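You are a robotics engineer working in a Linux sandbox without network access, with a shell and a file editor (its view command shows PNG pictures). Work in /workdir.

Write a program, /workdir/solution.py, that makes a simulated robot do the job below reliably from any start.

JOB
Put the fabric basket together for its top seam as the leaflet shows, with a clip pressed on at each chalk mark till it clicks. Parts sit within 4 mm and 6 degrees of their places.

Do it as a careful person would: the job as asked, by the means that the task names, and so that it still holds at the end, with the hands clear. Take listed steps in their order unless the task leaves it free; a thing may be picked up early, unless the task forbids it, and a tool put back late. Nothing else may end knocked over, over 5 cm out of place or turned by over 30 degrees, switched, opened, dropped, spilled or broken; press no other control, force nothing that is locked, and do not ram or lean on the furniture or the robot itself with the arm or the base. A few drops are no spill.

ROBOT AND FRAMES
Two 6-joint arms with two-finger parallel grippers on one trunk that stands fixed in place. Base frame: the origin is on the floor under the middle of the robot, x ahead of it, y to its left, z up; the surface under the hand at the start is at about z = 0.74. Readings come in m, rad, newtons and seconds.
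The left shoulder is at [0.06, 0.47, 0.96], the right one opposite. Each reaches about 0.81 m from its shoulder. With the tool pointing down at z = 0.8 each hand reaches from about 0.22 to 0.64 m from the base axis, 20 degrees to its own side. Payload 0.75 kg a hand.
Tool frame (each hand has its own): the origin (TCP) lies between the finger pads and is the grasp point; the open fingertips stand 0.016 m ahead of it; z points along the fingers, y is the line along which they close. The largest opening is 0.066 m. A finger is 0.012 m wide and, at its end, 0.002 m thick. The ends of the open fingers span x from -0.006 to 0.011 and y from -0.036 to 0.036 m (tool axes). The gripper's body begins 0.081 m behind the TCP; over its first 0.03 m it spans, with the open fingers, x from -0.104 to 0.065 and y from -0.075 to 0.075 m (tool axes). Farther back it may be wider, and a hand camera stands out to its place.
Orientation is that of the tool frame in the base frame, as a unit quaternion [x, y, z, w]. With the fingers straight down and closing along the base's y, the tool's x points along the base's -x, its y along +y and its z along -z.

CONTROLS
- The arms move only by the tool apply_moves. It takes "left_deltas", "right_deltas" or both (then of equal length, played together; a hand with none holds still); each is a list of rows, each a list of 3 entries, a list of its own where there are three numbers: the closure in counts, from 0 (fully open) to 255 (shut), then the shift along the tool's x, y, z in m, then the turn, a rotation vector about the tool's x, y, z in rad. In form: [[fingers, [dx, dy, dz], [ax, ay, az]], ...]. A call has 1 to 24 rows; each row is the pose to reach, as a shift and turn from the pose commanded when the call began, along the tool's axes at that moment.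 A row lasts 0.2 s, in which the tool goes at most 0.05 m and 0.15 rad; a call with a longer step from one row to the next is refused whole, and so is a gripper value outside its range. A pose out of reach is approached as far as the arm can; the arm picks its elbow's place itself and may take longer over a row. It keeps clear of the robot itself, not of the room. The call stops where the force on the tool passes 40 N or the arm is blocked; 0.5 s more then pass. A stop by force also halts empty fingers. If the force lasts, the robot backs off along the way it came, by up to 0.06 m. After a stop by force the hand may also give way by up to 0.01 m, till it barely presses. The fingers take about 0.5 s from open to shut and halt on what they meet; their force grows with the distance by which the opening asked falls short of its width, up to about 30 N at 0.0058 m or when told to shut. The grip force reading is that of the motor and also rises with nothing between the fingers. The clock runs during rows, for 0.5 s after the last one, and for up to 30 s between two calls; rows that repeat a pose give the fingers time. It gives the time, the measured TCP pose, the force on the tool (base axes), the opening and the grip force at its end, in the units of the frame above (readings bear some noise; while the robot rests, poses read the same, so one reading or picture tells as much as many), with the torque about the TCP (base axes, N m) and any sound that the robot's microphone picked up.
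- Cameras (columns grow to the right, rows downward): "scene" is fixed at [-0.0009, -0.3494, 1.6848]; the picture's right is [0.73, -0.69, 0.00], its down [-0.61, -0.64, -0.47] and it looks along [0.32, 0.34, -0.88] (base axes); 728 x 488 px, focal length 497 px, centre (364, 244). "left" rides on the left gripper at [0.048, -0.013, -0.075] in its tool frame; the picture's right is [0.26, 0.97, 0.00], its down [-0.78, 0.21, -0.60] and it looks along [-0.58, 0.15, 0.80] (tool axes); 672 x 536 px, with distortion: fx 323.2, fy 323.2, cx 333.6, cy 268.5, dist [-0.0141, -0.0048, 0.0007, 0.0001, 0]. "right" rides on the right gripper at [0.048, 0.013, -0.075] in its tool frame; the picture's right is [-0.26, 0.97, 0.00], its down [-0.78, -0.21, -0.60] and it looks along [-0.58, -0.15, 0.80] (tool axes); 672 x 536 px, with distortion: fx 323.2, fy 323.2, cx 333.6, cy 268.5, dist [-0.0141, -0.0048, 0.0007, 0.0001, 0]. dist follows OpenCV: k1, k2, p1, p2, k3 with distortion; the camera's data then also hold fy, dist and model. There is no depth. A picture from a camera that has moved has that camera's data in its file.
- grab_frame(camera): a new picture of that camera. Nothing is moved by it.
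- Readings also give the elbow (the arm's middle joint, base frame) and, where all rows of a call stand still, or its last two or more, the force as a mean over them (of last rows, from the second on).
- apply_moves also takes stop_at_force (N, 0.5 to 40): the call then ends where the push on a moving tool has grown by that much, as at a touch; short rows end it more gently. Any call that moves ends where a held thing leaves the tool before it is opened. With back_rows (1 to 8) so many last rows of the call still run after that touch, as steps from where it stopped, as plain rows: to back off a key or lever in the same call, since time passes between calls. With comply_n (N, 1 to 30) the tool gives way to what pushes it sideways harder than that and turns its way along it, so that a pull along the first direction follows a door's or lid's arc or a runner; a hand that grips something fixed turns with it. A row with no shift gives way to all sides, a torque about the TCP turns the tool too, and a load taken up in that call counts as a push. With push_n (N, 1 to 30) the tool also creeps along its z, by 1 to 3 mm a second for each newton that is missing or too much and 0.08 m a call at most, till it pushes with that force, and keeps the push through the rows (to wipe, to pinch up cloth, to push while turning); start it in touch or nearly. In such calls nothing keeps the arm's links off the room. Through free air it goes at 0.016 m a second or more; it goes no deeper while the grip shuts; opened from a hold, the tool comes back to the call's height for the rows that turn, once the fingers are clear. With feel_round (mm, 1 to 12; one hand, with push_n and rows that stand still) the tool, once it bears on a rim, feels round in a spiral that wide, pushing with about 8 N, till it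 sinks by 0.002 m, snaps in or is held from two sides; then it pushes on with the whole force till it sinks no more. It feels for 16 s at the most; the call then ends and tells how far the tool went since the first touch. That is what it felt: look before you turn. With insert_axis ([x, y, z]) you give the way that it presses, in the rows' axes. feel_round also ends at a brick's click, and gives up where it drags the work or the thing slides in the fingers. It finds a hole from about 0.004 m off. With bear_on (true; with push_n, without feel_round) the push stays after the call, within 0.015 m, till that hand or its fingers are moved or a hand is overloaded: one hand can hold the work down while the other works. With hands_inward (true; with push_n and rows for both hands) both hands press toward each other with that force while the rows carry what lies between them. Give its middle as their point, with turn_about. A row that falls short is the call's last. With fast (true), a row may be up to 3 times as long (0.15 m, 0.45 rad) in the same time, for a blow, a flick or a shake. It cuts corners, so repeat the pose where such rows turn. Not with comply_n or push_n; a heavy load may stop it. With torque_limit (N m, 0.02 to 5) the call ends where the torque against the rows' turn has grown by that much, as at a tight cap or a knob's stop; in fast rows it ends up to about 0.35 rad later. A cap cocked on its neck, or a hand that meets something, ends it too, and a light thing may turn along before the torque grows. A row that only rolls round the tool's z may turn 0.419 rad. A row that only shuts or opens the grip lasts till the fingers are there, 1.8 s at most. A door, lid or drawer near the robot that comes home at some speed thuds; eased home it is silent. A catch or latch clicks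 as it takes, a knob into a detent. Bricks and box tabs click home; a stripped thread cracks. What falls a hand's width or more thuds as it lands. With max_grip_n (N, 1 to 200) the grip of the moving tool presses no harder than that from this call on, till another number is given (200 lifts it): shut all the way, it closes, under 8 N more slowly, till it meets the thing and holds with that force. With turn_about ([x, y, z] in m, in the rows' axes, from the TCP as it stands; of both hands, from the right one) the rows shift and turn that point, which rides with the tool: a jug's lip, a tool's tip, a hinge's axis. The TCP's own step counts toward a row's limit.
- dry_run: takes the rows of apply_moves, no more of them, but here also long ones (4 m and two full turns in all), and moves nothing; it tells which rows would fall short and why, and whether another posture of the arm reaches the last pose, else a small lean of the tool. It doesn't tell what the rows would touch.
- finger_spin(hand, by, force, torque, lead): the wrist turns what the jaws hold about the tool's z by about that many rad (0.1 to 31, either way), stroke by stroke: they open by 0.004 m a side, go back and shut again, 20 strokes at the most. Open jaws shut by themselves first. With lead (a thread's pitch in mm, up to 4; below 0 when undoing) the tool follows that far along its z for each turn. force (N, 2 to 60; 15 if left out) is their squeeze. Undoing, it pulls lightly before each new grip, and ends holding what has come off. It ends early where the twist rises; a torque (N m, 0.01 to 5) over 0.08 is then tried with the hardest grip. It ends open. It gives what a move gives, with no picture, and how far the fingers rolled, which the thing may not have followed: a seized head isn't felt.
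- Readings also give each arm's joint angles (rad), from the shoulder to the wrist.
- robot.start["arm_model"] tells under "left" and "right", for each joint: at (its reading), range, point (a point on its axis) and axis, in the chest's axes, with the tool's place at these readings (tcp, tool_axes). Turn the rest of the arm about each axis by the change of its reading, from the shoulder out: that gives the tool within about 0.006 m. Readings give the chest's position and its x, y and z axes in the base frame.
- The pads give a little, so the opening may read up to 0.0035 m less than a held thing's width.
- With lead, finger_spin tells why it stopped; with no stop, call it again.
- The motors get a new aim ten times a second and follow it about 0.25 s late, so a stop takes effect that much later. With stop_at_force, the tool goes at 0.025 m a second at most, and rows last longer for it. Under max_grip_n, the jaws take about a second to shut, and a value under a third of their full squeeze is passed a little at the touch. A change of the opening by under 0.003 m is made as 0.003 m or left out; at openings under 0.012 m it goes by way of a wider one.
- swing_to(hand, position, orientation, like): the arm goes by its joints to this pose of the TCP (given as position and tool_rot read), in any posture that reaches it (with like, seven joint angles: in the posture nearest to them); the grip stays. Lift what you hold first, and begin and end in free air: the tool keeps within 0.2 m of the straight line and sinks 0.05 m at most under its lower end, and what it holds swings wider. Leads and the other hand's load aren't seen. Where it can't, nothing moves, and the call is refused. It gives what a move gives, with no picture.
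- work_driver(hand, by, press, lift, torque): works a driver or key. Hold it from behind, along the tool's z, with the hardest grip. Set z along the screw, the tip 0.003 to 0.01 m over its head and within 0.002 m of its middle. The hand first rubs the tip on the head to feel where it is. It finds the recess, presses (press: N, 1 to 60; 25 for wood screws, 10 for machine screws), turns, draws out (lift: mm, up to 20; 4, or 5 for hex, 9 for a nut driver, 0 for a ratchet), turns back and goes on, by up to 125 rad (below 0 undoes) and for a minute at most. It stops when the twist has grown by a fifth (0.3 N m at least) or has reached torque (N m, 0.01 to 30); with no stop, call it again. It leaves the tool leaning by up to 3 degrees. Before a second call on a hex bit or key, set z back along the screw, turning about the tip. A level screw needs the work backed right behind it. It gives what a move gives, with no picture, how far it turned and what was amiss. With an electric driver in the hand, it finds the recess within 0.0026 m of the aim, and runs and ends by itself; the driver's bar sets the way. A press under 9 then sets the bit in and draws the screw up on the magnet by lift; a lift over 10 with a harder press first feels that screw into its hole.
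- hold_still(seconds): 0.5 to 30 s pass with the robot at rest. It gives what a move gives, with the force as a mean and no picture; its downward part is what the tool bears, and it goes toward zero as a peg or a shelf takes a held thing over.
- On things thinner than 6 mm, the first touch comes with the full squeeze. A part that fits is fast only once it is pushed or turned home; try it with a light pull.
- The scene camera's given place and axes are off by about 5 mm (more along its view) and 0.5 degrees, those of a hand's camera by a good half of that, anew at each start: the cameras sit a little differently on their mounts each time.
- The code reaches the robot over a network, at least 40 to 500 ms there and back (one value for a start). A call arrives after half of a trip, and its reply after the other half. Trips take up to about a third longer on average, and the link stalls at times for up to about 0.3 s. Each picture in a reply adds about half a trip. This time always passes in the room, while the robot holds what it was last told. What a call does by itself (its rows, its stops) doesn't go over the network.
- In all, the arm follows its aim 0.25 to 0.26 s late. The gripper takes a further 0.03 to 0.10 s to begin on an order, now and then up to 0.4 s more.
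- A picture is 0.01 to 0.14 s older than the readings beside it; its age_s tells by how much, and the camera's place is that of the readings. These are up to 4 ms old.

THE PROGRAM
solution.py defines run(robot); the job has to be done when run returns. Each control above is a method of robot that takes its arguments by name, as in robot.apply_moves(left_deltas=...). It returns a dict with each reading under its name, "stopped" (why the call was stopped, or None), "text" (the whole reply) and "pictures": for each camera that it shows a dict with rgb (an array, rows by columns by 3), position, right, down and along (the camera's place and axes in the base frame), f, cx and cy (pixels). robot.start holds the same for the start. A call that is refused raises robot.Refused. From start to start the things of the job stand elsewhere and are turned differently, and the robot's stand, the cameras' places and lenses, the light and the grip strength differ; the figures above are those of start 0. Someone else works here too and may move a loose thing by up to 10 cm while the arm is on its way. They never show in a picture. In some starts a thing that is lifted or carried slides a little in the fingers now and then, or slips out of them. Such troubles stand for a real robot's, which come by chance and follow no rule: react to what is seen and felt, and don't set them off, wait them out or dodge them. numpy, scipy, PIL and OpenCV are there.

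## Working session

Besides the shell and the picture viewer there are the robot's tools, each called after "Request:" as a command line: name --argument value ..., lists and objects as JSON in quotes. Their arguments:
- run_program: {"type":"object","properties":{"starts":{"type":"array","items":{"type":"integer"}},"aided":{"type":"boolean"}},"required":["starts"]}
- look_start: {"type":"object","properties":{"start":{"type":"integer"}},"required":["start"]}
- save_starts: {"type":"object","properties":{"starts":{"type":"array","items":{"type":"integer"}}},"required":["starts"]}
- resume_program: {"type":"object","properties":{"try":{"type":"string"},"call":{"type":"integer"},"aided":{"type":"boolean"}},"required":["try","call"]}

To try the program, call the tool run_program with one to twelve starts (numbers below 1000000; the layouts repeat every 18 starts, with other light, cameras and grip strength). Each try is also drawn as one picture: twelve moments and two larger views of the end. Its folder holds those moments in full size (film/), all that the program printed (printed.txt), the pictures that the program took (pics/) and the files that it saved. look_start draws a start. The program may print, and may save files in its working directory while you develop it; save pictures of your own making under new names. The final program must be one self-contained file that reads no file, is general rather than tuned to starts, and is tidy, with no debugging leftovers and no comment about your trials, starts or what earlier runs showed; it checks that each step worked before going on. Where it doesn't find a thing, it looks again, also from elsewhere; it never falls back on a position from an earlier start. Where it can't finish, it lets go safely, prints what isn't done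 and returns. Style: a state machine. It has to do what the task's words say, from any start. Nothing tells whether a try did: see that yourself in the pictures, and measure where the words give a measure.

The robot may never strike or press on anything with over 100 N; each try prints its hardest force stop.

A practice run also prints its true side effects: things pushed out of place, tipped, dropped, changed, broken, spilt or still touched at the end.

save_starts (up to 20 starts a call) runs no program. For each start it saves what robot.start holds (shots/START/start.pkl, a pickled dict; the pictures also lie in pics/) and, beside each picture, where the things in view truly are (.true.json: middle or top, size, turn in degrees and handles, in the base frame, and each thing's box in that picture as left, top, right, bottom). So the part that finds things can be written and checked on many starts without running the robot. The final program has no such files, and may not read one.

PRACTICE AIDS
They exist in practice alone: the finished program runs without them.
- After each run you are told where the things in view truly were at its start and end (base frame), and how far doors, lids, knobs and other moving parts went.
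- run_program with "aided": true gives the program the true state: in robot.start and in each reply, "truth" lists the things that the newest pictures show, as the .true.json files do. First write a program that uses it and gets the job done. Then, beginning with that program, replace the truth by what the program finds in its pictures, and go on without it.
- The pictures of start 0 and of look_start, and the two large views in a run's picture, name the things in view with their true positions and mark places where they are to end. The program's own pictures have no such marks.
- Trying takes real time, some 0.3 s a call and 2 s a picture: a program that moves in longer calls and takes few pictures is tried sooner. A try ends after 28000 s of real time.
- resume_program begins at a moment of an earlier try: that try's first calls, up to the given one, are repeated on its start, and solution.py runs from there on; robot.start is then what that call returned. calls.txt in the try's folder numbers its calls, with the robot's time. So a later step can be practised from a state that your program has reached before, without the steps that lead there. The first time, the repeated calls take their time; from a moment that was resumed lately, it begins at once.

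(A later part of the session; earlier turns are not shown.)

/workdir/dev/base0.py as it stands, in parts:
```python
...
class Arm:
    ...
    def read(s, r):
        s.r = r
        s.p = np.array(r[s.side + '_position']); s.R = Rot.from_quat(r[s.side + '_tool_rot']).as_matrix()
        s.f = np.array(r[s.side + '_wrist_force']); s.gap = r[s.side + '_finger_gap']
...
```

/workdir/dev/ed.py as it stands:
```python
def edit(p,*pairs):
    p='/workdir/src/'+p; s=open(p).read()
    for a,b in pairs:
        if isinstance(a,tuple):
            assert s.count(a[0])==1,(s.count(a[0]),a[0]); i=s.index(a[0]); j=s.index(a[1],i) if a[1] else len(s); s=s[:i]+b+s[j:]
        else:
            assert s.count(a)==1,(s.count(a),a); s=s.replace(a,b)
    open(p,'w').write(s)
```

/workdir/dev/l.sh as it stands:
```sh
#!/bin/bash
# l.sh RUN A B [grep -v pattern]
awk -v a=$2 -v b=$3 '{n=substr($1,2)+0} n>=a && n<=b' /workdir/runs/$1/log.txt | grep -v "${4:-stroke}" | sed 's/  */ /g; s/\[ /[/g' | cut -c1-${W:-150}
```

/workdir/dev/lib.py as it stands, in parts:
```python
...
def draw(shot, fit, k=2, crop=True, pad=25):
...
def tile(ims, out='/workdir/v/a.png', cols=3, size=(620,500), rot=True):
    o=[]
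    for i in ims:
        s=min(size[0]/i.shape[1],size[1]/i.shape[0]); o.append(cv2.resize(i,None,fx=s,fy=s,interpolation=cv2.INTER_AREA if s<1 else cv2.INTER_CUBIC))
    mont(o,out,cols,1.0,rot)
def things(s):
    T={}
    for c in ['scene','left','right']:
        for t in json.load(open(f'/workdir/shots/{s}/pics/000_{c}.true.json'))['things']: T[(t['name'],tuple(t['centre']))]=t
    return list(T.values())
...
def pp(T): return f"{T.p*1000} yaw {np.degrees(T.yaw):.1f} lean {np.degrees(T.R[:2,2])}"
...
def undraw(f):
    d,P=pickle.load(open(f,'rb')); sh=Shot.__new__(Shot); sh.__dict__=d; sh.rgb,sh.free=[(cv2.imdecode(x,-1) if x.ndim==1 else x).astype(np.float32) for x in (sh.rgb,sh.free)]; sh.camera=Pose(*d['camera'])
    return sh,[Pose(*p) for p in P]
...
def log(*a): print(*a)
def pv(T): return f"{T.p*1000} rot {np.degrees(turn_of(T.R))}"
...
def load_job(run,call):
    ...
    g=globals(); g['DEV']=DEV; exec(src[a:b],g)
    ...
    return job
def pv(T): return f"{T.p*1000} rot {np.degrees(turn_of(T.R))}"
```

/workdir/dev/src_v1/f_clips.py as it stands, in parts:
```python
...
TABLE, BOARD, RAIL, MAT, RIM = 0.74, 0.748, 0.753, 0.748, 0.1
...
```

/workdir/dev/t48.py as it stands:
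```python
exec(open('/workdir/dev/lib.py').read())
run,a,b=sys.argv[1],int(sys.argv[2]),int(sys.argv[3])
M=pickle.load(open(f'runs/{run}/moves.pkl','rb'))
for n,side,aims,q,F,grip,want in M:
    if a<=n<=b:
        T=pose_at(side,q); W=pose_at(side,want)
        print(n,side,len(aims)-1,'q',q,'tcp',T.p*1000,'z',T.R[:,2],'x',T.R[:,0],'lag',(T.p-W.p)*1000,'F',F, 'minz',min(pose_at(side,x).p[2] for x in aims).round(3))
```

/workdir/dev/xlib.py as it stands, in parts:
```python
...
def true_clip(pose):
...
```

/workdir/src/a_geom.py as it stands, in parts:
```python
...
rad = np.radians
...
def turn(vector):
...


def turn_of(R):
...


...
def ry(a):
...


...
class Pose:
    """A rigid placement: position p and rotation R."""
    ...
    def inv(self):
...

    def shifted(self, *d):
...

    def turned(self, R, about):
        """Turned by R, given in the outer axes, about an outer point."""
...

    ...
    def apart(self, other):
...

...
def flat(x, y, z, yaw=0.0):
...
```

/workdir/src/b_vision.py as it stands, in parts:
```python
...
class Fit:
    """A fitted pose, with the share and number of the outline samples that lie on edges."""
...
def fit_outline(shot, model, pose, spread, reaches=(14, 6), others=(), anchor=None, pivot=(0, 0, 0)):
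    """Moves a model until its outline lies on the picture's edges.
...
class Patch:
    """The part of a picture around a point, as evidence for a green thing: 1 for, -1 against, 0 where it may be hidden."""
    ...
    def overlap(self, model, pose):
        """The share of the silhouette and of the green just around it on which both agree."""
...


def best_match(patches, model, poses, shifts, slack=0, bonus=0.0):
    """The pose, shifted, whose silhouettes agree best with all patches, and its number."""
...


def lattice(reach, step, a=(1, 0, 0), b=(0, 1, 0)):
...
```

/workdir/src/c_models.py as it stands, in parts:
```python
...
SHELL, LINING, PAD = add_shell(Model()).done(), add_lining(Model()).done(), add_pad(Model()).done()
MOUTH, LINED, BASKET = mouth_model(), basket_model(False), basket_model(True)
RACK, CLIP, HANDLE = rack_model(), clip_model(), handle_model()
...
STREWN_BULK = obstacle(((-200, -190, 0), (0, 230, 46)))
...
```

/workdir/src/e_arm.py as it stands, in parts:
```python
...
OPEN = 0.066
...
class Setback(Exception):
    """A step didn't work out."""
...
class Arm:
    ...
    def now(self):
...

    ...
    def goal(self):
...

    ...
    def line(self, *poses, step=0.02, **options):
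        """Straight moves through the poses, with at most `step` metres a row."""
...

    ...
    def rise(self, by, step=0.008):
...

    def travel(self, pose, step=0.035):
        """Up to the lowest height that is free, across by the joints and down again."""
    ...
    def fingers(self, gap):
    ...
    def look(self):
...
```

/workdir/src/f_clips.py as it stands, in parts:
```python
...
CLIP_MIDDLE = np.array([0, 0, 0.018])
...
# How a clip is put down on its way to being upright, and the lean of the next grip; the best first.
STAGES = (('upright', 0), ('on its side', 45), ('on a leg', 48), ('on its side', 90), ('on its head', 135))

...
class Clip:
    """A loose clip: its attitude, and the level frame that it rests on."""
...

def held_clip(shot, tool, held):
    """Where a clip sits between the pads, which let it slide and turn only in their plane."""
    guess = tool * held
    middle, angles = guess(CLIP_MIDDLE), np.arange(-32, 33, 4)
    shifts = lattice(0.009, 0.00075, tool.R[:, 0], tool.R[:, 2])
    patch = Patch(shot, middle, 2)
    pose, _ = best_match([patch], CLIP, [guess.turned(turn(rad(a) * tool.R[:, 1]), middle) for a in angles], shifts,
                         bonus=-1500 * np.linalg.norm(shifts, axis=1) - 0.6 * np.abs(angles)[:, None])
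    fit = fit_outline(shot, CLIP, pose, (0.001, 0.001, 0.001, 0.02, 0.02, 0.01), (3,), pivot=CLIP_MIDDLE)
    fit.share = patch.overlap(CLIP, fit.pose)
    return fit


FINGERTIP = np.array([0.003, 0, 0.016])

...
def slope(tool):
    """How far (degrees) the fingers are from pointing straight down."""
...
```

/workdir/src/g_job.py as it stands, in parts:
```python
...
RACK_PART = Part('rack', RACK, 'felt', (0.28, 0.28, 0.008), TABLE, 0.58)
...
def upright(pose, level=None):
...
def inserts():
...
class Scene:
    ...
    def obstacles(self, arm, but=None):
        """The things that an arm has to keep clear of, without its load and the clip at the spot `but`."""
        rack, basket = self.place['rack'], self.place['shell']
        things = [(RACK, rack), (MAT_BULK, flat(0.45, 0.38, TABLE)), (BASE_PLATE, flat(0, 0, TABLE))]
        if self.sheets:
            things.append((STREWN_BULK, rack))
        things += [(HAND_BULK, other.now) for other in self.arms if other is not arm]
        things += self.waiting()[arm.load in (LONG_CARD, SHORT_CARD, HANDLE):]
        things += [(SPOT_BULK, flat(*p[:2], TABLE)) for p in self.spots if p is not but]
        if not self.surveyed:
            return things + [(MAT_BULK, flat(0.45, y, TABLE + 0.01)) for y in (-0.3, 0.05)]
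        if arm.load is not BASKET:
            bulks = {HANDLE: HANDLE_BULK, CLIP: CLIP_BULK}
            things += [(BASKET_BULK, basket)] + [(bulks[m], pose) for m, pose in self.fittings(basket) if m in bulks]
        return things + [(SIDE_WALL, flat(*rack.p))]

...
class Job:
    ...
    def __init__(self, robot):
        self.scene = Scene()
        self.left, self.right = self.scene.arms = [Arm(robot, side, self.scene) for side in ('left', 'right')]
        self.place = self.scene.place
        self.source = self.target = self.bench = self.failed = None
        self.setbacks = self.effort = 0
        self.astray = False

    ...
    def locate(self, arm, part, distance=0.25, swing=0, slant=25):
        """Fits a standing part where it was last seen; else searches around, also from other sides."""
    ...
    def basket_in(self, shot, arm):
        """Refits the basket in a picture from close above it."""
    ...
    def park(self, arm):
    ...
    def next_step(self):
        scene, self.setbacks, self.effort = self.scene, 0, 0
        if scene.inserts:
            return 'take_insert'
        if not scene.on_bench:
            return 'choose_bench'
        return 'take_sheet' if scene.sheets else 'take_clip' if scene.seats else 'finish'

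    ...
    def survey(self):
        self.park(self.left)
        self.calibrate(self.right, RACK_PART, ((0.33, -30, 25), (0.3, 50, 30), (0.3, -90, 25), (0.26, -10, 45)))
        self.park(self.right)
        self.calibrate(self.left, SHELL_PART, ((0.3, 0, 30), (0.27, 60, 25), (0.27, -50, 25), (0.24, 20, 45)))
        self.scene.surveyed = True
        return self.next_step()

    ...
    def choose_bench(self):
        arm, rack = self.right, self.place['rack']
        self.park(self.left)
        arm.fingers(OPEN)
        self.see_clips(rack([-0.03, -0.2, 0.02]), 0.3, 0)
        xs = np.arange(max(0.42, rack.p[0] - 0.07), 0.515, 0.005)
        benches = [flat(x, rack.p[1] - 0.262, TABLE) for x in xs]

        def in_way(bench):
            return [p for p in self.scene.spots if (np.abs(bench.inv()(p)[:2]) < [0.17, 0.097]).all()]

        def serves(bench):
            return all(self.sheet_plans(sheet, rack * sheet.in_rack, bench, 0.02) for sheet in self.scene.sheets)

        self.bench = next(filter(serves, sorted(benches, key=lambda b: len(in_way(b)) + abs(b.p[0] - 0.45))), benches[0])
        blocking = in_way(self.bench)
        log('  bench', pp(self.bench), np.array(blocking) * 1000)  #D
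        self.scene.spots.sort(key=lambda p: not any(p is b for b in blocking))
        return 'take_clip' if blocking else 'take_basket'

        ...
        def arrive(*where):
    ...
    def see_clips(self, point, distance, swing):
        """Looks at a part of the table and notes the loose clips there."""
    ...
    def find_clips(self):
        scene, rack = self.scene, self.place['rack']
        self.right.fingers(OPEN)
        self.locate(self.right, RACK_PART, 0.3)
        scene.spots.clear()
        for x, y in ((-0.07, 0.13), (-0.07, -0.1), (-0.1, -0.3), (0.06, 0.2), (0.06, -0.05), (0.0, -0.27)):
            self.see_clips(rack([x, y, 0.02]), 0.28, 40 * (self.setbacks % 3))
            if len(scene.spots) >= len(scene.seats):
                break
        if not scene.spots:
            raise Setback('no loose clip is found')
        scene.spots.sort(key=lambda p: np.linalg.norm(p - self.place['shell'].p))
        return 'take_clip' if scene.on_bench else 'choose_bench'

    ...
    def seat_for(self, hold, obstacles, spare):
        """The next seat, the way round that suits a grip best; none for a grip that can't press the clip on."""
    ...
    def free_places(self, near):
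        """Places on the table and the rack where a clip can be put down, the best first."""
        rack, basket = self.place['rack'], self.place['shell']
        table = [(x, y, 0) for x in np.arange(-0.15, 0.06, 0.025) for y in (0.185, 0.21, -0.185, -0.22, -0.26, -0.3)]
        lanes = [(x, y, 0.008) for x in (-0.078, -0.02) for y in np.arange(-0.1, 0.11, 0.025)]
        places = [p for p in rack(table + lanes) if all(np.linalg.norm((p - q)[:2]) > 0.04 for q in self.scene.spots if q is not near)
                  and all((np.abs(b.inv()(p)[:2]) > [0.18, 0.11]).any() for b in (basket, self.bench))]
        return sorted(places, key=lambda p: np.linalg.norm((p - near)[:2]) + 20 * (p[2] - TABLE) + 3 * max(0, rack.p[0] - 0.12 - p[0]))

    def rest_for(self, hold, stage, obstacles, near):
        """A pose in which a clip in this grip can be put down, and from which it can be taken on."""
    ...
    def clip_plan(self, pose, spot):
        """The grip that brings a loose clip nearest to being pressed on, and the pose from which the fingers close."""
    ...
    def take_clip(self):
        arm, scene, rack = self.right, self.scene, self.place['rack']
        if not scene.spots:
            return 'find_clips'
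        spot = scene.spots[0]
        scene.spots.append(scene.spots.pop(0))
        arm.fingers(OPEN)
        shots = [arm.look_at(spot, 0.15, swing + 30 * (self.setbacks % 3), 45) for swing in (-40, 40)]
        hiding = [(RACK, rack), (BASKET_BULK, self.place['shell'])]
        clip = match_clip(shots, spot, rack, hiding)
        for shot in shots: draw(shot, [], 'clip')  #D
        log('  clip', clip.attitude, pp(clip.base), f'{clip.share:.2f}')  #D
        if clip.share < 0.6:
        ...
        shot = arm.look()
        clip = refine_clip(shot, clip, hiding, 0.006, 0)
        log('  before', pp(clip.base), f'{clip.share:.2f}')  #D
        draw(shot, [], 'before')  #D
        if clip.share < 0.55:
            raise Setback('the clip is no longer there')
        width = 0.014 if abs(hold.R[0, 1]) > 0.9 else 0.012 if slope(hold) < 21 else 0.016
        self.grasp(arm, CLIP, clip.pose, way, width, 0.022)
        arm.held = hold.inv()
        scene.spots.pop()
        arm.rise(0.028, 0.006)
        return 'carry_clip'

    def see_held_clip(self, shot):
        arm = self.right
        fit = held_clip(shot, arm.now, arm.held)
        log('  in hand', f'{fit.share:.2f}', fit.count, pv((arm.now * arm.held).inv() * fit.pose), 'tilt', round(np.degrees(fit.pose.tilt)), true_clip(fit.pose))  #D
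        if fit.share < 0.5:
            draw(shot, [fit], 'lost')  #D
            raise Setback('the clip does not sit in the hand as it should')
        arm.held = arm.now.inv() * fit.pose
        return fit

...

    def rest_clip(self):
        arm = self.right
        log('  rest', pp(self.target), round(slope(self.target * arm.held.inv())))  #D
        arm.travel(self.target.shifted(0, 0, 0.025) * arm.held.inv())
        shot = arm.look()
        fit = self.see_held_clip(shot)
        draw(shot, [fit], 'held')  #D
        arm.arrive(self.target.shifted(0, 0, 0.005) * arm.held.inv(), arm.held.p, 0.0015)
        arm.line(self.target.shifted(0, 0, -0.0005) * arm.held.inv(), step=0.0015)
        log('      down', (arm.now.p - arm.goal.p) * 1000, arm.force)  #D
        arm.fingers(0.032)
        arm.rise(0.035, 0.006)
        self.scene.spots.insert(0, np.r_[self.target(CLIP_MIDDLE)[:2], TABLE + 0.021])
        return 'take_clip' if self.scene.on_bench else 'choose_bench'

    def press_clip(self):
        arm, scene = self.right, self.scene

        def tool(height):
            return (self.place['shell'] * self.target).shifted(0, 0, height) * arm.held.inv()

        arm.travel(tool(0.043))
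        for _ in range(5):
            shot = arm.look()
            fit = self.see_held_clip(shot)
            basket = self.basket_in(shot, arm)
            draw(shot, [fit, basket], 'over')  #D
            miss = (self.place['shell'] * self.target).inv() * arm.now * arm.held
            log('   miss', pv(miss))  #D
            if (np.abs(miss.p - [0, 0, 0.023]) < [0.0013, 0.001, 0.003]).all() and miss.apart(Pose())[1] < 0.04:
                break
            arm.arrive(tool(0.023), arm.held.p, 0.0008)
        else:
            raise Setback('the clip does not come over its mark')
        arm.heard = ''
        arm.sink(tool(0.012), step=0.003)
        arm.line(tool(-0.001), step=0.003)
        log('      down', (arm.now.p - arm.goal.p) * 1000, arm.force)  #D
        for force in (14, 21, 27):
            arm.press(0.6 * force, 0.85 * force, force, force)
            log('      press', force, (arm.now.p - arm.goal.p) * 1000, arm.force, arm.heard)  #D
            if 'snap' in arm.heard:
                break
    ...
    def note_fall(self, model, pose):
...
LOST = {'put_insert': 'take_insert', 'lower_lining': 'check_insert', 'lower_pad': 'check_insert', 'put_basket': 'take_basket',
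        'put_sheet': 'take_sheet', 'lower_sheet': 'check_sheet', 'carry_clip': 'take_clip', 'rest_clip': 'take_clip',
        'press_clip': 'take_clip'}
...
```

```bash
cd /workdir; cat > dev/t60.py <<'E'
exec(open('/workdir/dev/lib.py').read())
import re
cases=[]
for run in ('031_start36','031_start38','031_start42','031_start45'):
    cks=sorted(glob.glob(f'runs/{run}/c*.ck')); names=[os.path.basename(c) for c in cks]
    for i,c in enumerate(names):
        if 'carry_clip' in c and 'take_clip' in names[i-1]:
            a=int(c[1:5]); b=next((int(n[1:5]) for n in names[i+1:] if 'take_clip' in n or 'finish' in n),9999)
            job=load_job(run,a); arm=job.right
            if slope(arm.held.inv())>25: continue
            fs=[f for f in sorted(glob.glob(f'runs/{run}/d*_held.pkl')+glob.glob(f'runs/{run}/d*_over.pkl')) if a<=int(os.path.basename(f)[1:5])<=b][:3]
            for f in fs:
                sh,_=undraw(f); cases.append((f,sh,sh.camera*arm.mount.inv(),arm.held))
print(len(cases))
def variant(shot,tool,held,ps,pa,spread):
    guess = tool * held
    middle, angles = guess(CLIP_MIDDLE), np.arange(-32, 33, 4)
    shifts = lattice(0.009, 0.00075, tool.R[:, 0], tool.R[:, 2])
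    patch = Patch(shot, middle, 2)
    pose, _ = best_match([patch], CLIP, [guess.turned(turn(rad(a) * tool.R[:, 1]), middle) for a in angles], shifts,
                         bonus=-ps * np.linalg.norm(shifts, axis=1) - pa * np.abs(angles)[:, None])
    if spread: pose = fit_outline(shot, CLIP, pose, spread, (3,), pivot=CLIP_MIDDLE).pose
    return pose
if __name__=='__main__':
  for name,args in (('old',(1500,0.6,(0.001,0.001,0.001,0.02,0.02,0.01))),('mid',(4000,1.5,(0.0005,0.0005,0.0002,0.01,0.003,0.005))),('mid0',(4000,1.5,None)),('strong',(7000,2.5,(0.0005,0.0005,0.0002,0.01,0.003,0.005)))):
    for pert in (Pose(),Pose([0,0,0.004]),Pose([0.003,0,0]),Pose([0,0,0.03],ry(0.2))*Pose([0,0,-0.03])):
        E=[]
        for f,sh,tool,held in cases[::2]:
            p=variant(sh,tool,held*pert,*args); d=(tool*held).inv()*p
            E.append(np.r_[(d([0,0,0.01])-[0,0,0.01])*1000,np.degrees(turn_of(d.R))[:2]])
        E=np.array(E); print(name,pv(pert),'rms',np.sqrt((E**2).mean(0)),'max',np.abs(E).max(0))
E
time python3 dev/t60.py
```

```text
96
old [0. 0. 0.] rot [0. 0. 0.] rms [0.83 0.3  1.52 0.51 2.03] max [2.34 0.95 5.55 1.14 3.98]
old [0. 0. 4.] rot [0. 0. 0.] rms [1.03 0.33 3.04 0.43 3.83] max [2.81 0.99 5.84 1.06 8.04]
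old [3. 0. 0.] rot [0. 0. 0.] rms [0.99 0.26 2.12 0.47 2.02] max [2.74 0.87 5.95 1.11 4.08]
old [-5.96  0.    0.6 ] rot [ 0.   11.46  0.  ] rms [1.21 0.27 1.99 0.43 2.44] max [ 3.79  0.92  6.65  1.07 11.52]
mid [0. 0. 0.] rot [0. 0. 0.] rms [0.74 0.25 0.89 0.16 1.15] max [1.89 0.58 4.35 0.38 4.  ]
mid [0. 0. 4.] rot [0. 0. 0.] rms [1.17 0.31 3.24 0.13 2.64] max [2.33 0.71 4.86 0.33 4.01]
mid [3. 0. 0.] rot [0. 0. 0.] rms [0.83 0.23 1.26 0.15 1.41] max [2.04 0.49 2.99 0.38 4.  ]
mid [-5.96  0.    0.6 ] rot [ 0.   11.46  0.  ] rms [1.4  0.27 1.31 0.16 3.17] max [ 3.78  0.6   4.79  0.38 11.47]
mid0 [0. 0. 0.] rot [0. 0. 0.] rms [0.75 0.   0.89 0.   1.15] max [1.89 0.   4.35 0.   4.  ]
mid0 [0. 0. 4.] rot [0. 0. 0.] rms [1.15 0.   3.25 0.   2.65] max [2.92 0.   4.9  0.   4.  ]
mid0 [3. 0. 0.] rot [0. 0. 0.] rms [0.92 0.   1.27 0.   1.41] max [2.43 0.   3.   0.   4.  ]
mid0 [-5.96  0.    0.6 ] rot [ 0.   11.46  0.  ] rms [1.43 0.   1.31 0.   3.17] max [ 3.97  0.    4.8   0.   11.46]
strong [0. 0. 0.] rot [0. 0. 0.] rms [0.68 0.29 0.47 0.17 0.01] max [1.44 0.8  1.59 0.43 0.03]
strong [0. 0. 4.] rot [0. 0. 0.] rms [1.28 0.39 3.51 0.15 0.01] max [2.55 0.82 4.61 0.34 0.03]
strong [3. 0. 0.] rot [0. 0. 0.] rms [0.87 0.26 1.02 0.16 0.01] max [2.93 0.65 2.99 0.46 0.04]
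strong [-5.96  0.    0.6 ] rot [ 0.   11.46  0.  ] rms [2.56 0.45 0.87 0.22 9.41] max [ 4.06  1.03  1.94  0.46 11.47]
real	1m1.873s
user	0m55.129s
sys	0m1.109s
```

```bash
cd /workdir; for s in 49 50; do n=$(grep -m1 "STATE choose_bench" runs/031_start$s/log.txt | tr -d '[' | cut -d']' -f1); W=170 dev/l.sh 031_start$s $n $((n+14)) 'stroke\|TRUE\|match' | head -12; done; grep -h " bench " runs/031_*/log.txt | sed 's/  */ /g' | cut -c1-120
```

```text
[69] locate shell 0 0.71 239 [452.89 58.76 740.22] yaw 82.7 lean [0.27 -0.07]
[69] check 0.99 135 [-1.32 -0.02 1.78] rot [-0.16 0.09 -0.12]
[69] STATE choose_bench t=143
[72] spots [[319.0, -228.0], [314.0, -354.0], [346.0, -429.0], [402.0, -264.0], [425.0, -177.0]]
[72] bench [450. -503.54 740. ] yaw 0.0 lean [0. 0.] [[345.99 -429.31 761. ]]
[72] STATE take_clip t=149
[77] clip on its side [344.99 -430.31 740. ] yaw -121.5 lean [0. -0.] 0.92
[77] SETBACK in take_clip: there is no room to take this clip
[77] STATE recover t=160
[78] STATE take_clip t=162
[82] clip upright [315.52 -229.9 748. ] yaw 34.5 lean [0. 0.] 0.92
[82] SETBACK in take_clip: there is no room to take this clip
[72] locate shell 0 0.93 297 [480.42 40.64 739.87] yaw 89.6 lean [0.25 -0.17]
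[72] check 0.79 109 [1.43 3.31 5.44] rot [-0.06 0.18 -0.11]
[72] STATE choose_bench t=144
[75] spots [[307.0, -312.0], [327.0, -226.0], [410.0, -219.0], [366.0, -434.0], [410.0, -282.0]]
[75] bench [450. -523. 740.] yaw 0.0 lean [0. 0.] [[365.98 -433.91 761. ]]
[75] STATE take_clip t=150
[80] clip upright [362.48 -434.91 740. ] yaw 66.0 lean [0. 0.] 0.91
[80] SETBACK in take_clip: there is no room to take this clip
[80] STATE recover t=160
[82] STATE take_clip t=164
[86] clip on a leg [288.78 -306.14 740. ] yaw -99.0 lean [0. -0.] 0.87
[86] SETBACK in take_clip: there is no room to take this clip
[95] bench [ 450. -480.26 740. ] yaw 0.0 lean [0. 0.] []
[76] bench [ 500. -471.3 740. ] yaw 0.0 lean [0. 0.] []
[75] bench [ 450. -522.25 740. ] yaw 0.0 lean [0. 0.] []
[80] bench [ 450. -472.52 740. ] yaw 0.0 lean [0. 0.] []
[77] bench [ 433.07 -463.4 740. ] yaw 0.0 lean [0. 0.] []
[80] bench [ 432.65 -462.28 740. ] yaw 0.0 lean [0. 0.] []
[77] bench [ 450. -524.6 740. ] yaw 0.0 lean [0. 0.] []
[72] bench [ 450. -503.54 740. ] yaw 0.0 lean [0. 0.] [[ 345.99 -429.31 761. ]]
[75] bench [ 450. -523. 740.] yaw 0.0 lean [0. 0.] [[ 365.98 -433.91 761. ]]
```

```bash
cd /workdir; python3 - <<'E'
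exec(open('dev/ed.py').read())
edit('f_clips.py',
("('on its side', 90), ('on its head', 135))","('on its side', 90), ('on its head', 135), ('on a leg', 98))"),
(("def held_clip","FINGERTIP ="),'''def held_clip(shot, tool, held):
    """Where a clip sits between the pads, in whose plane it may have slid or turned since it was gripped."""
    guess = tool * held
    middle, angles = guess(CLIP_MIDDLE), np.r_[-32:-7:4, 0, 8:33:4]
    shifts = lattice(0.009, 0.00075, tool.R[:, 0], tool.R[:, 2])
    patch = Patch(shot, middle, 2)
    pose, _ = best_match([patch], CLIP, [guess.turned(turn(rad(a) * tool.R[:, 1]), middle) for a in angles], shifts,
                         bonus=-6000 * np.linalg.norm(shifts, axis=1) - 1.5 * np.abs(angles)[:, None])
    fit = fit_outline(shot, CLIP, pose, (0.0005, 0.0005, 0.0002, 0.01, 0.003, 0.005), (3,), pivot=CLIP_MIDDLE)
    fit.share = patch.overlap(CLIP, fit.pose)
    return fit


'''))
edit('g_job.py',
("""        if self.sheets:
            things.append((STREWN_BULK, rack))
""","""        if arm.load not in (None, CLIP):
            things.append((STREWN_BULK, rack))
"""),
("""            return 'choose_bench'
        return 'take_sheet'""","""            return 'find_clips'
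        return 'take_sheet'"""),
("""        arm, rack = self.right, self.place['rack']
        self.park(self.left)
        arm.fingers(OPEN)
        self.see_clips(rack([-0.03, -0.2, 0.02]), 0.3, 0)
""","""        \"\"\"Picks a place beside the rack from which all sheets are in reach; clips that lie there are moved first.\"\"\"
        rack = self.place['rack']
"""),
("""        self.right.fingers(OPEN)
        self.locate(self.right, RACK_PART, 0.3)
        scene.spots.clear()
        for x, y in ((-0.07, 0.13), (-0.07, -0.1), (-0.1, -0.3), (0.06, 0.2), (0.06, -0.05), (0.0, -0.27)):
""","""        self.park(self.left)
        self.right.fingers(OPEN)
        self.locate(self.right, RACK_PART, 0.3)
        scene.spots.clear()
        for x, y in ((-0.05, -0.2), (-0.07, 0.13), (-0.07, -0.05), (-0.1, -0.3), (0.06, 0.2), (0.06, -0.05), (0.0, -0.27)):
"""),
("""        lanes = [(x, y, 0.008) for x in (-0.078, -0.02) for y in np.arange(-0.1, 0.11, 0.025)]
""","""        lanes = [(x, y, z) for x, z in ((-0.18, 0), (-0.078, 0.008), (-0.02, 0.008)) for y in np.arange(-0.1, 0.13, 0.02)]
"""),
("""        arm.held = hold.inv()
        scene.spots.pop()
        arm.rise(0.028, 0.006)
        return 'carry_clip'
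""","""        self.hold = hold * Pose((arm.held * hold).inv().p * [1, 0, 1])
        self.planned, arm.held = hold, self.hold.inv()
        scene.spots.pop()
        arm.rise(0.028, 0.006)
        return 'press_clip'
"""),
(("    def see_held_clip(self, shot):","        arm.heard = ''"),'''    def rest_clip(self):
        """Puts the clip down to grip it anew; at worst where it lay."""
        arm, obstacles = self.right, self.scene.obstacles(self.right)
        rests = (self.rest_for(self.planned, stage, obstacles, self.source.p) for stage in STAGES)
        target = next(filter(None, rests), self.source * arm.held)
        log('  rest', pp(target), round(slope(target * arm.held.inv())))  #D
        arm.travel(target.shifted(0, 0, 0.025) * arm.held.inv())
        arm.arrive(target.shifted(0, 0, 0.005) * arm.held.inv(), arm.held.p, 0.0015)
        arm.line(target.shifted(0, 0, -0.0005) * arm.held.inv(), step=0.0015)
        log('      down', (arm.now.p - arm.goal.p) * 1000, arm.force)  #D
        arm.fingers(0.032)
        self.note_fall(CLIP, target)
        arm.rise(0.035, 0.006)
        return 'take_clip' if self.scene.on_bench else 'choose_bench'

    def press_clip(self):
        """Lines the clip up over its mark and presses till it clicks; a grip that doesn't serve is changed first."""
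        arm, scene = self.right, self.scene
        seat = self.seat_for(arm.held.inv(), scene.obstacles(arm), -0.006)
        if not seat or self.failed == 'press_clip' and self.setbacks % 2 == 0:
            self.failed = None
            return 'rest_clip'

        def tool(height):
            return (self.place['shell'] * seat).shifted(0, 0, height) * arm.held.inv()

        arm.travel(tool(0.043))
        for _ in range(5):
            shot = arm.look()
            fit = held_clip(shot, arm.now, self.hold.inv())
            log('  in hand', f'{fit.share:.2f}', fit.count, pv(self.hold * arm.now.inv() * fit.pose), 'tilt', round(np.degrees(fit.pose.tilt)), true_clip(fit.pose))  #D
            if fit.share < 0.5:
                draw(shot, [fit], 'lost')  #D
                raise Setback('the clip does not sit in the hand as it should')
            arm.held = arm.now.inv() * fit.pose
            basket = self.basket_in(shot, arm)
            draw(shot, [fit, basket], 'over')  #D
            miss = (self.place['shell'] * seat).inv() * arm.now * arm.held
            log('   miss', pv(miss))  #D
            if (np.abs(miss.p - [0, 0, 0.023]) < [0.0013, 0.001, 0.003]).all() and miss.apart(Pose())[1] < 0.04:
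                break
            if miss.tilt > 0.25:
                return 'rest_clip'
            arm.arrive(tool(0.023), arm.held.p, 0.0008)
        else:
            raise Setback('the clip does not come over its mark')
'''),
("'check_sheet', 'carry_clip': 'take_clip', 'rest_clip'","'check_sheet', 'rest_clip'"),
("        scene, self.setbacks, self.effort = self.scene, 0, 0\n","        scene, self.setbacks, self.effort, self.failed = self.scene, 0, 0, None\n"),
("self.source = self.target = self.bench = self.failed = None","self.source = self.target = self.bench = self.planned = self.hold = self.failed = None"),
("        if not scene.spots:\n            raise Setback('no loose clip is found')","        if not scene.spots and scene.on_bench:\n            raise Setback('no loose clip is found')"),
)
E
grep -n "basket = self.basket_in" src/g_job.py; cat > dev/t61.py <<'E'
exec(open('/workdir/dev/lib.py').read())
import time
for run,call,att,base,lay in (('031_start49',72,'on its side',flat(.345,-.4303,.74,rad(-121.5)),13),('031_start50',75,'upright',flat(.36248,-.43491,.74,rad(66)),14)):
    job=load_job(run,call); arm=job.right; sc=job.scene; rack=job.place['rack']
    job.bench=flat(0.45,rack.p[1]-0.262,TABLE)
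    sc.spots=[np.r_[rack(np.array(t['centre'])-[0.457,-0.26,0])[:2],0.761] for t in things(lay) if 'clip' in t['name']]
    clip=Clip(att,base); sc.spots=[p for p in sc.spots if np.linalg.norm(p-clip.middle)>0.03]; spot=clip.middle.copy(); sc.spots.append(spot); pose=clip.pose
    t=time.time(); hold,way=job.clip_plan(pose,spot); ob=sc.obstacles(arm,spot)
    for a in STAGES:
        r=job.rest_for(hold,a,ob,spot)
        if r: break
    print('  ',round(slope(hold)),round(slope(pose*hold)),a,pv(r),round(slope(r*hold)),f'{time.time()-t:.1f}',len(job.free_places(spot)))
E
python3 dev/t61.py
```

```text
568:            basket = self.basket_in(shot, arm).pose
737:            basket = self.basket_in(shot, arm)
   50 40 ('upright', 0) [ 269.38 -348.83  740.  ] rot [  0.   0. 135.] 50 0.6 26
   0 0 ('upright', 0) [ 374.25 -360.88  748.  ] rot [  -0.   -0. -165.] 0 0.3 26
```

```bash
cd /workdir; W=130 dev/l.sh 031_start48 24 48 'stroke\|STATE' | head -24; echo; W=130 dev/l.sh 031_start52 24 75 'stroke\|STATE' | head -48
```

```text
[24] locate lining 1 0.88 141 [498.97 447.88 744.28] yaw 86.7 lean [0.78 0.25]
[27] before 0.87 141 [0.58 1.13 1.19] rot [0.01 0.23 0.53]
[30] grasp [54.3 62.3 88. ] rot [180. -0. 0.] [0.11 0.49 -0.8 ] rot [0.11 -0.06 0.06] 0.0019
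[33] in hand 0.85 67 [0.08 0.6 0.86] rot [0.38 0.54 0.33]
[33] mouth 0.95 75 [0.21 -0.4 0.64] rot [0.04 -0.03 -0.12]
[37] in hand 0.75 60 [3.03 0.07 -1.03] rot [0.03 -1.08 0.09]
[37] mouth 0.91 21 [-1.14 1.49 0.01] rot [-0.01 -0.01 -0.66]
[37] SETBACK in put_insert: the shell is not where it was
[41] locate shell 0 0.91 200 [401.21 65.73 741.04] yaw 86.0 lean [-0.18 -0.15]
[44] in hand 0.87 65 [0.24 0.04 -0.18] rot [-0.21 -0.85 -0.1 ]
[44] mouth 0.46 39 [2.32 -8.63 0.02] rot [0.05 0.01 -0.24]
[44] SETBACK in put_insert: the shell is not where it was
[48] locate shell 0 0.97 215 [402.06 65.68 741.47] yaw 86.0 lean [-0.46 -0.12]

[24] locate lining 0 0.59 102 [549.27 337.03 753.14] yaw -0.2 lean [-0.69 -0.13]
[26] locate lining 1 0.91 179 [523.44 313.78 749.85] yaw -90.2 lean [-0.52 -0.25]
[28] locate lining 2 0.93 116 [523.26 313.14 748.32] yaw -90.3 lean [0.28 -0.13]
[31] before 0.92 162 [-0.06 -1.62 0.32] rot [-0.03 -0.02 0.31]
[34] grasp [54.3 62.3 88. ] rot [180. -0. 0.] [0.33 -0.06 -1.63] rot [0.11 0.3 -0.23] 0.0019
[38] in hand 0.84 69 [0.26 0.79 0.44] rot [0.29 0.44 -0.28]
[38] mouth 0.84 66 [1.07 -1.76 0.14] rot [0. -0. 0.09]
[41] SETBACK in put_insert: something is in the way
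[44] in hand 0.89 74 [0.01 -0.14 0.34] rot [-0.02 0.67 0.18]
[44] mouth 0.89 70 [0.38 0.19 -0.38] rot [0.02 -0.04 -0.14]
[48] in hand 0.88 74 [0.02 -0.01 0.06] rot [-0.02 0.04 0.01]
[48] mouth 0.96 64 [-0.63 -0.5 -0.01] rot [-0. -0.01 -0.02]
[48] miss [-1.29 -0.08 109.78] rot [-0.09 0.46 0.04] [0.36 -1.23 109.78]
[48] TRUE basket shell [0.485, 0.013, 0.79] -77.0 0 [0.74, 0.84]
[48] TRUE striped lining [0.484, 0.012, 0.898] 103.0 0 [0.849, 0.946]
[48] TRUE base pad [0.366, 0.41, 0.765] -67.0 0 [0.748, 0.782]
[49] sink [1.57 -0.52 5.49] [-6.86 -9.09 0.2 ] [0. -0.4 1. ]
[50] sink [0.82 -0.76 6.27] [-7.81 -10.85 2.07] [0.5 -1.5 1.9]
[52] sink [3.05 -0.95 14.36] [-14.97 -20.78 0.13] [0.1 -0.3 9.5]
[57] locate shell 0 0.00 0 [229.69 -236.01 740. ] yaw -18.9 lean [0. 0.]
[59] locate shell 1 0.00 0 [228.36 233.45 740. ] yaw -102.9 lean [-0.03 0.03]
[61] locate shell 2 0.00 0 [229.69 163.99 740. ] yaw -137.6 lean [0. -0.]
[63] locate shell 3 0.00 0 [190.47 -166.29 740. ] yaw -80.5 lean [0. 0.]
[65] locate shell 4 0.64 173 [475.04 -0.45 741.53] yaw -77.9 lean [0.07 0.76]
[67] locate shell 5 0.11 3 [692.7 211.2 739.66] yaw -90.9 lean [-0.02 -0.03]
[69] locate shell 6 0.00 0 [195. -172.08 740. ] yaw -123.8 lean [0. -0.]
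[72] locate shell 7 0.62 195 [473.9 0.43 742.38] yaw -78.0 lean [0.88 0.76]
[72] SETBACK in check_insert: the shell is not found
[75] locate shell 0 0.00 0 [231.9 -241.57 740. ] yaw -18.9 lean [0. 0.]
```

```bash
cd /workdir; W=130 dev/l.sh 031_start52 38 52 'STATE\|TRUE\|hand\|mouth\|miss' ; python3 dev/t48.py 031_start52 46 54; ls runs/031_start52 | grep -v "pkl\|ck" | head -20 | tr '\n' ' '; python3 dev/mont.py -c 2 -s 0.55 runs/031_start52/d0048_basket.jpg runs/031_start52/d0065_shell.jpg
```

```text
[39] stroke [-0.94 -3.99 4.2 ] [-18.76 1.23 1.63]
[40] stroke [-1.03 0.55 0.18] [-0.38 1.89 -2.07]
[41] stroke [-1.28 1.26 -4.71] [6.15 6.82 -2.73]
[41] SETBACK in put_insert: something is in the way
[45] stroke [1.58 -1.89 4.49] [-11.99 -10.99 -3.09]
[46] stroke [0.63 -0.72 2.17] [-2.28 -5.76 5.29]
[47] stroke [0.21 0.81 -0.66] [6.52 2.39 -0.34]
[49] sink [1.57 -0.52 5.49] [-6.86 -9.09 0.2 ] [0. -0.4 1. ]
[50] sink [0.82 -0.76 6.27] [-7.81 -10.85 2.07] [0.5 -1.5 1.9]
[52] sink [3.05 -0.95 14.36] [-14.97 -20.78 0.13] [0.1 -0.3 9.5]
46 left 8 q [-0.9   0.75  0.84  0.05  1.52  0.46] tcp [411.6  43.3 932.2] z [ 0.05  0.01 -1.  ] x [-0.21  0.98  0.  ] lag [ 0.07  0.92 -3.19] F [ 4.  -5.1 -0.4] minz 0.931
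47 left 8 q [-0.9   0.74  0.85  0.05  1.52  0.45] tcp [411.1  42.1 936.1] z [ 0.06  0.   -1.  ] x [-0.21  0.98 -0.01] lag [-0.43 -0.28  0.71] F [ 4.9 -7.3  1.6] minz 0.937
49 left 11 q [-0.9   0.75  0.9   0.06  1.46  0.45] tcp [412.6  42.2 919.4] z [ 0.07  0.   -1.  ] x [-0.21  0.98 -0.01] lag [ 1.57 -0.51  5.6 ] F [ 0.  -0.4  1. ] minz 0.914
50 left 5 q [-0.9   0.75  0.94  0.06  1.41  0.45] tcp [411.8  41.9 905.2] z [ 0.07  0.   -1.  ] x [-0.21  0.98 -0.01] lag [ 0.81 -0.77  6.4 ] F [ 0.5 -1.5  1.9] minz 0.899
51 left 2 q [-0.9   0.75  0.94  0.06  1.41  0.45] tcp [412.2  42.2 904.8] z [ 0.07  0.   -1.  ] x [-0.21  0.98 -0.01] lag [ 1.21 -0.47  6.  ] F [0.2 0.4 1.7] minz 0.899
52 left 8 q [-0.9   0.77  1.01  0.06  1.32  0.45] tcp [413.9  41.6 875.4] z [ 0.08 -0.   -1.  ] x [-0.21  0.98 -0.02] lag [ 3.04 -0.94 14.6 ] F [ 0.1 -0.3  9.5] minz 0.861
53 left 2 q [-0.9   0.78  1.01  0.06  1.32  0.44] tcp [411.5  43.5 864. ] z [ 0.06  0.01 -1.  ] x [-0.21  0.98 -0.  ] lag [0.64 0.96 3.2 ] F [ 2.6 -2.   2.3] minz 0.861
54 left 4 q [-0.9   0.76  0.89  0.06  1.46  0.45] tcp [412.1  41.6 910.8] z [ 0.06  0.01 -1.  ] x [-0.21  0.98  0.  ] lag [ 1.08 -1.1  -0.  ] F [ 2.2 -2.5 -4.1] minz 0.861
calls.txt d0014_shell.jpg d0016_shell.jpg d0018_shell.jpg d0020_shell.jpg d0022_shell.jpg d0024_lining.jpg d0026_lining.jpg d0028_lining.jpg d0031_before.jpg d0038_basket.jpg d0038_held.jpg d0044_basket.jpg d0044_held.jpg d0048_basket.jpg d0048_held.jpg d0057_shell.jpg d0059_shell.jpg d0061_shell.jpg d0063_shell.jpg 
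```

View /workdir/v/a.png

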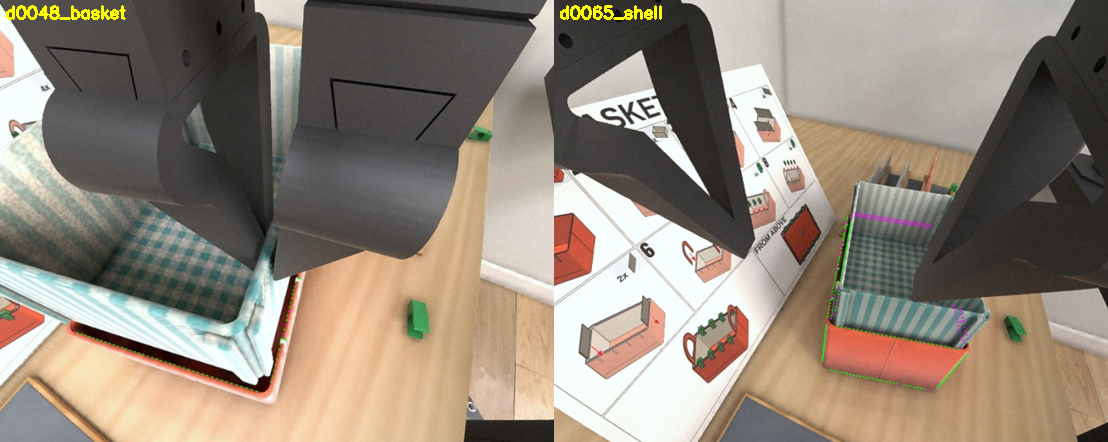

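```bash
cd /workdir; cat > dev/t62.py <<'E'
exec(open('/workdir/dev/lib.py').read())
job=load_job('031_start52',55); shell=upright(job.place['shell'],TABLE); ins=inserts()[0]; ims=[]
for n in (57,59,65,72):
    shot,_=undraw(f'runs/031_start52/d{n:04d}_shell.pkl')
    for nm,m in (('shell',SHELL),('lined',LINED)):
        f=fit_outline(shot,m,shell,(0.01,0.01,0.004,0.015,0.015,0.06),(25,12,5)); print(n,nm,f'{f.share:.2f}',f.count,pv(shell.inv()*f.pose))
    home=f.pose.shifted(0,0,0.004)
    fits=[fit_outline(shot, LINING, home.shifted(0, 0, z), (0.002, 0.002, 0.005, lean, lean, 0.02), reaches,[(SHELL, f.pose)]) for z, lean, reaches in [(0, 0.03, (10, 5))] + [(z, 0.1, (24, 10, 5)) for z in np.arange(0.01, 0.1, 0.015)]]
    g=max(fits,key=Fit.merit); print('    lining',f'{g.share:.2f}',g.count,pv(home.inv()*g.pose)); ims.append(draw(shot,[f,g],1,False))
tile(ims[:2],cols=2,size=(500,400))
E
ls runs/031_start52/c005*; python3 dev/t62.py
```

```text
runs/031_start52/c0055_check_insert.ck
57 shell 0.51 113 [ 3.61  4.2  -0.17] rot [ 0.47 -0.04 -0.2 ]
57 lined 0.46 134 [ 3.53  4.26 -0.56] rot [ 0.52  0.02 -0.23]
    lining 0.82 73 [ 0.72  0.03 57.63] rot [ 1.03 -2.12  0.15]
59 shell 0.49 124 [3.69 5.66 2.  ] rot [ 0.99 -0.02 -0.29]
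59 lined 0.46 160 [3.71 6.03 1.43] rot [ 1.32 -0.07 -0.27]
    lining 0.76 93 [ 2.24  2.68 53.65] rot [-1.06 -1.65  0.05]
65 shell 0.55 114 [6.63 1.82 1.81] rot [-0.28 -0.29 -0.3 ]
65 lined 0.63 171 [7.05 1.82 1.53] rot [-0.27 -0.74 -0.33]
    lining 0.92 105 [ 0.52  0.49 57.76] rot [ 1.02 -1.06  0.05]
72 shell 0.61 130 [5.75 1.01 2.32] rot [-0.71 -0.2  -0.37]
72 lined 0.62 195 [5.89 0.97 2.38] rot [-1.03 -0.55 -0.44]
    lining 0.85 64 [ 0.97 -1.13 56.94] rot [ 1.43 -1.33 -0.21]
```

View /workdir/v/a.png

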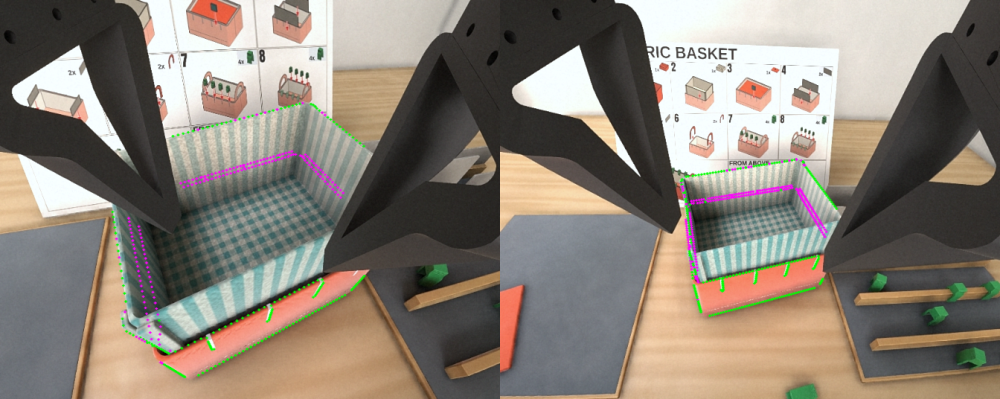

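```bash
cd /workdir; n=$(grep -m1 "STATE lower_pad" runs/031_start51/log.txt | tr -d '[' | cut -d']' -f1); W=130 dev/l.sh 031_start51 $((n-22)) $((n+36)) 'stroke\|STATE\|striped' | head -44
```

```text
[38] sink [2.29 -0.97 2.43] [5.73 -1.97 -1.64] [0.6 -1.3 3.3]
[43] locate shell 0 0.96 193 [445.42 75.02 744.53] yaw 82.7 lean [-0.04 0.21]
[43] check 1.00 82 [0.26 -0.27 -0.51] rot [0.1 0.09 0.03]
[43] TRUE basket shell [0.439, 0.061, 0.79] -99.0 0 [0.74, 0.84]
[43] TRUE base pad [0.317, 0.342, 0.765] 108.0 0 [0.748, 0.782]
[45] locate pad 0 0.91 116 [314.22 352.35 753.61] yaw -69.7 lean [0.06 -0.08]
[47] locate pad 1 1.00 164 [314.24 353.71 752.56] yaw -69.8 lean [-0.47 0.05]
[50] before 0.98 118 [0.66 -0.15 1.15] rot [0.14 -0.26 -0.04]
[54] grasp [0. 0. 30.] rot [180. -0. 0.] [0.75 -0.14 -0.86] rot [-0.04 -0.07 -0.44] 0.0038
[58] in hand 0.96 46 [0.06 -0.26 -1.54] rot [-0.31 -0.71 -0.21]
[60] basket 0.86 18 [-0.49 1.75 0.22] rot [-0.03 -0.03 0.34]
[60] miss [0.29 -1.17 113.49] rot [0.02 0.12 -0.49] [1.14 0.09 113.49]
[60] TRUE basket shell [0.439, 0.061, 0.79] -99.0 0 [0.74, 0.84]
[60] TRUE base pad [0.439, 0.06, 0.865] -99.0 1 [0.847, 0.883]
[61] sink [-0.64 -0.85 -1.04] [4.59 -1.63 -2.57] [2.2 -1.3 1. ]
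[62] sink [1.8 -0.56 2.01] [-1.66 2.6 3.23] [-6.3 6.9 1.7]
[63] sink [1.28 -1.26 4.18] [-3.16 1.21 -2.49] [-2.1 2.4 9.7]
[63] SETBACK in lower_pad: it does not go in
[66] in hand 0.91 31 [0.1 0.04 0.47] rot [0.02 -0.09 -0.12]
[70] basket 0.93 37 [-1.1 2.2 -0.84] rot [-0.16 -0.03 0.24]
[70] miss [0.46 -4.95 114.97] rot [-0.11 0.27 0.04] [4.64 -0.15 114.98]
[70] TRUE basket shell [0.438, 0.061, 0.79] -98.0 0 [0.74, 0.84]
[70] TRUE base pad [0.44, 0.059, 0.865] -98.0 0 [0.848, 0.882]
[74] basket 0.44 20 [0.65 -0.52 -0.48] rot [0.03 0.05 0.16]
[74] miss [-1.79 1.6 109.5 ] rot [-0.32 -0.11 -0.22] [-1.72 -1.5 109.5 ]
[74] TRUE basket shell [0.438, 0.061, 0.79] -98.0 0 [0.74, 0.84]
[74] TRUE base pad [0.435, 0.059, 0.86] -98.0 0 [0.843, 0.877]
[78] basket 0.95 59 [-1.03 1.29 -3.13] rot [-0.12 -0.05 -0.02]
[78] miss [2.9 -1.94 110.56] rot [0.19 0.17 -0.07] [2.02 2.58 110.57]
[78] TRUE basket shell [0.438, 0.061, 0.79] -98.0 0 [0.74, 0.84]
[78] TRUE base pad [0.437, 0.062, 0.859] -98.0 0 [0.841, 0.876]
[82] basket 0.94 33 [-0.46 0.94 -5.56] rot [0.05 0.08 0.16]
[82] miss [-0.87 -0.79 111.44] rot [-0.1 -0.03 -0.22] [0.8 -0.81 111.44]
[82] TRUE basket shell [0.438, 0.061, 0.79] -98.0 0 [0.74, 0.84]
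[82] TRUE base pad [0.435, 0.058, 0.857] -98.0 0 [0.84, 0.874]
[83] sink [1.34 0.67 6.28] [-5.62 -7.6 4.17] [1.5 0.2 9.4]
[83] SETBACK in lower_pad: it does not go in
[86] in hand 0.79 37 [1.19 -0.18 1.32] rot [0.09 -3.39 0.87]
[90] basket 0.81 61 [2.16 -5.09 4.28] rot [-0.03 -0.21 -0.39]
[90] miss [-1.31 3.36 97.13] rot [-0.1 0.12 0.86] [-3.59 -1.25 97.12]
[90] TRUE basket shell [0.439, 0.06, 0.79] -99.0 0 [0.74, 0.84]
[90] TRUE base pad [0.435, 0.059, 0.851] -99.0 5 [0.829, 0.874]
[94] basket 0.90 18 [-1.11 1.54 0.42] rot [-0.01 -0.03 0.2 ]
[94] miss [-0.51 -1.55 114. ] rot [0.02 -0.29 -0.25] [1.46 -0.73 114. ]
```

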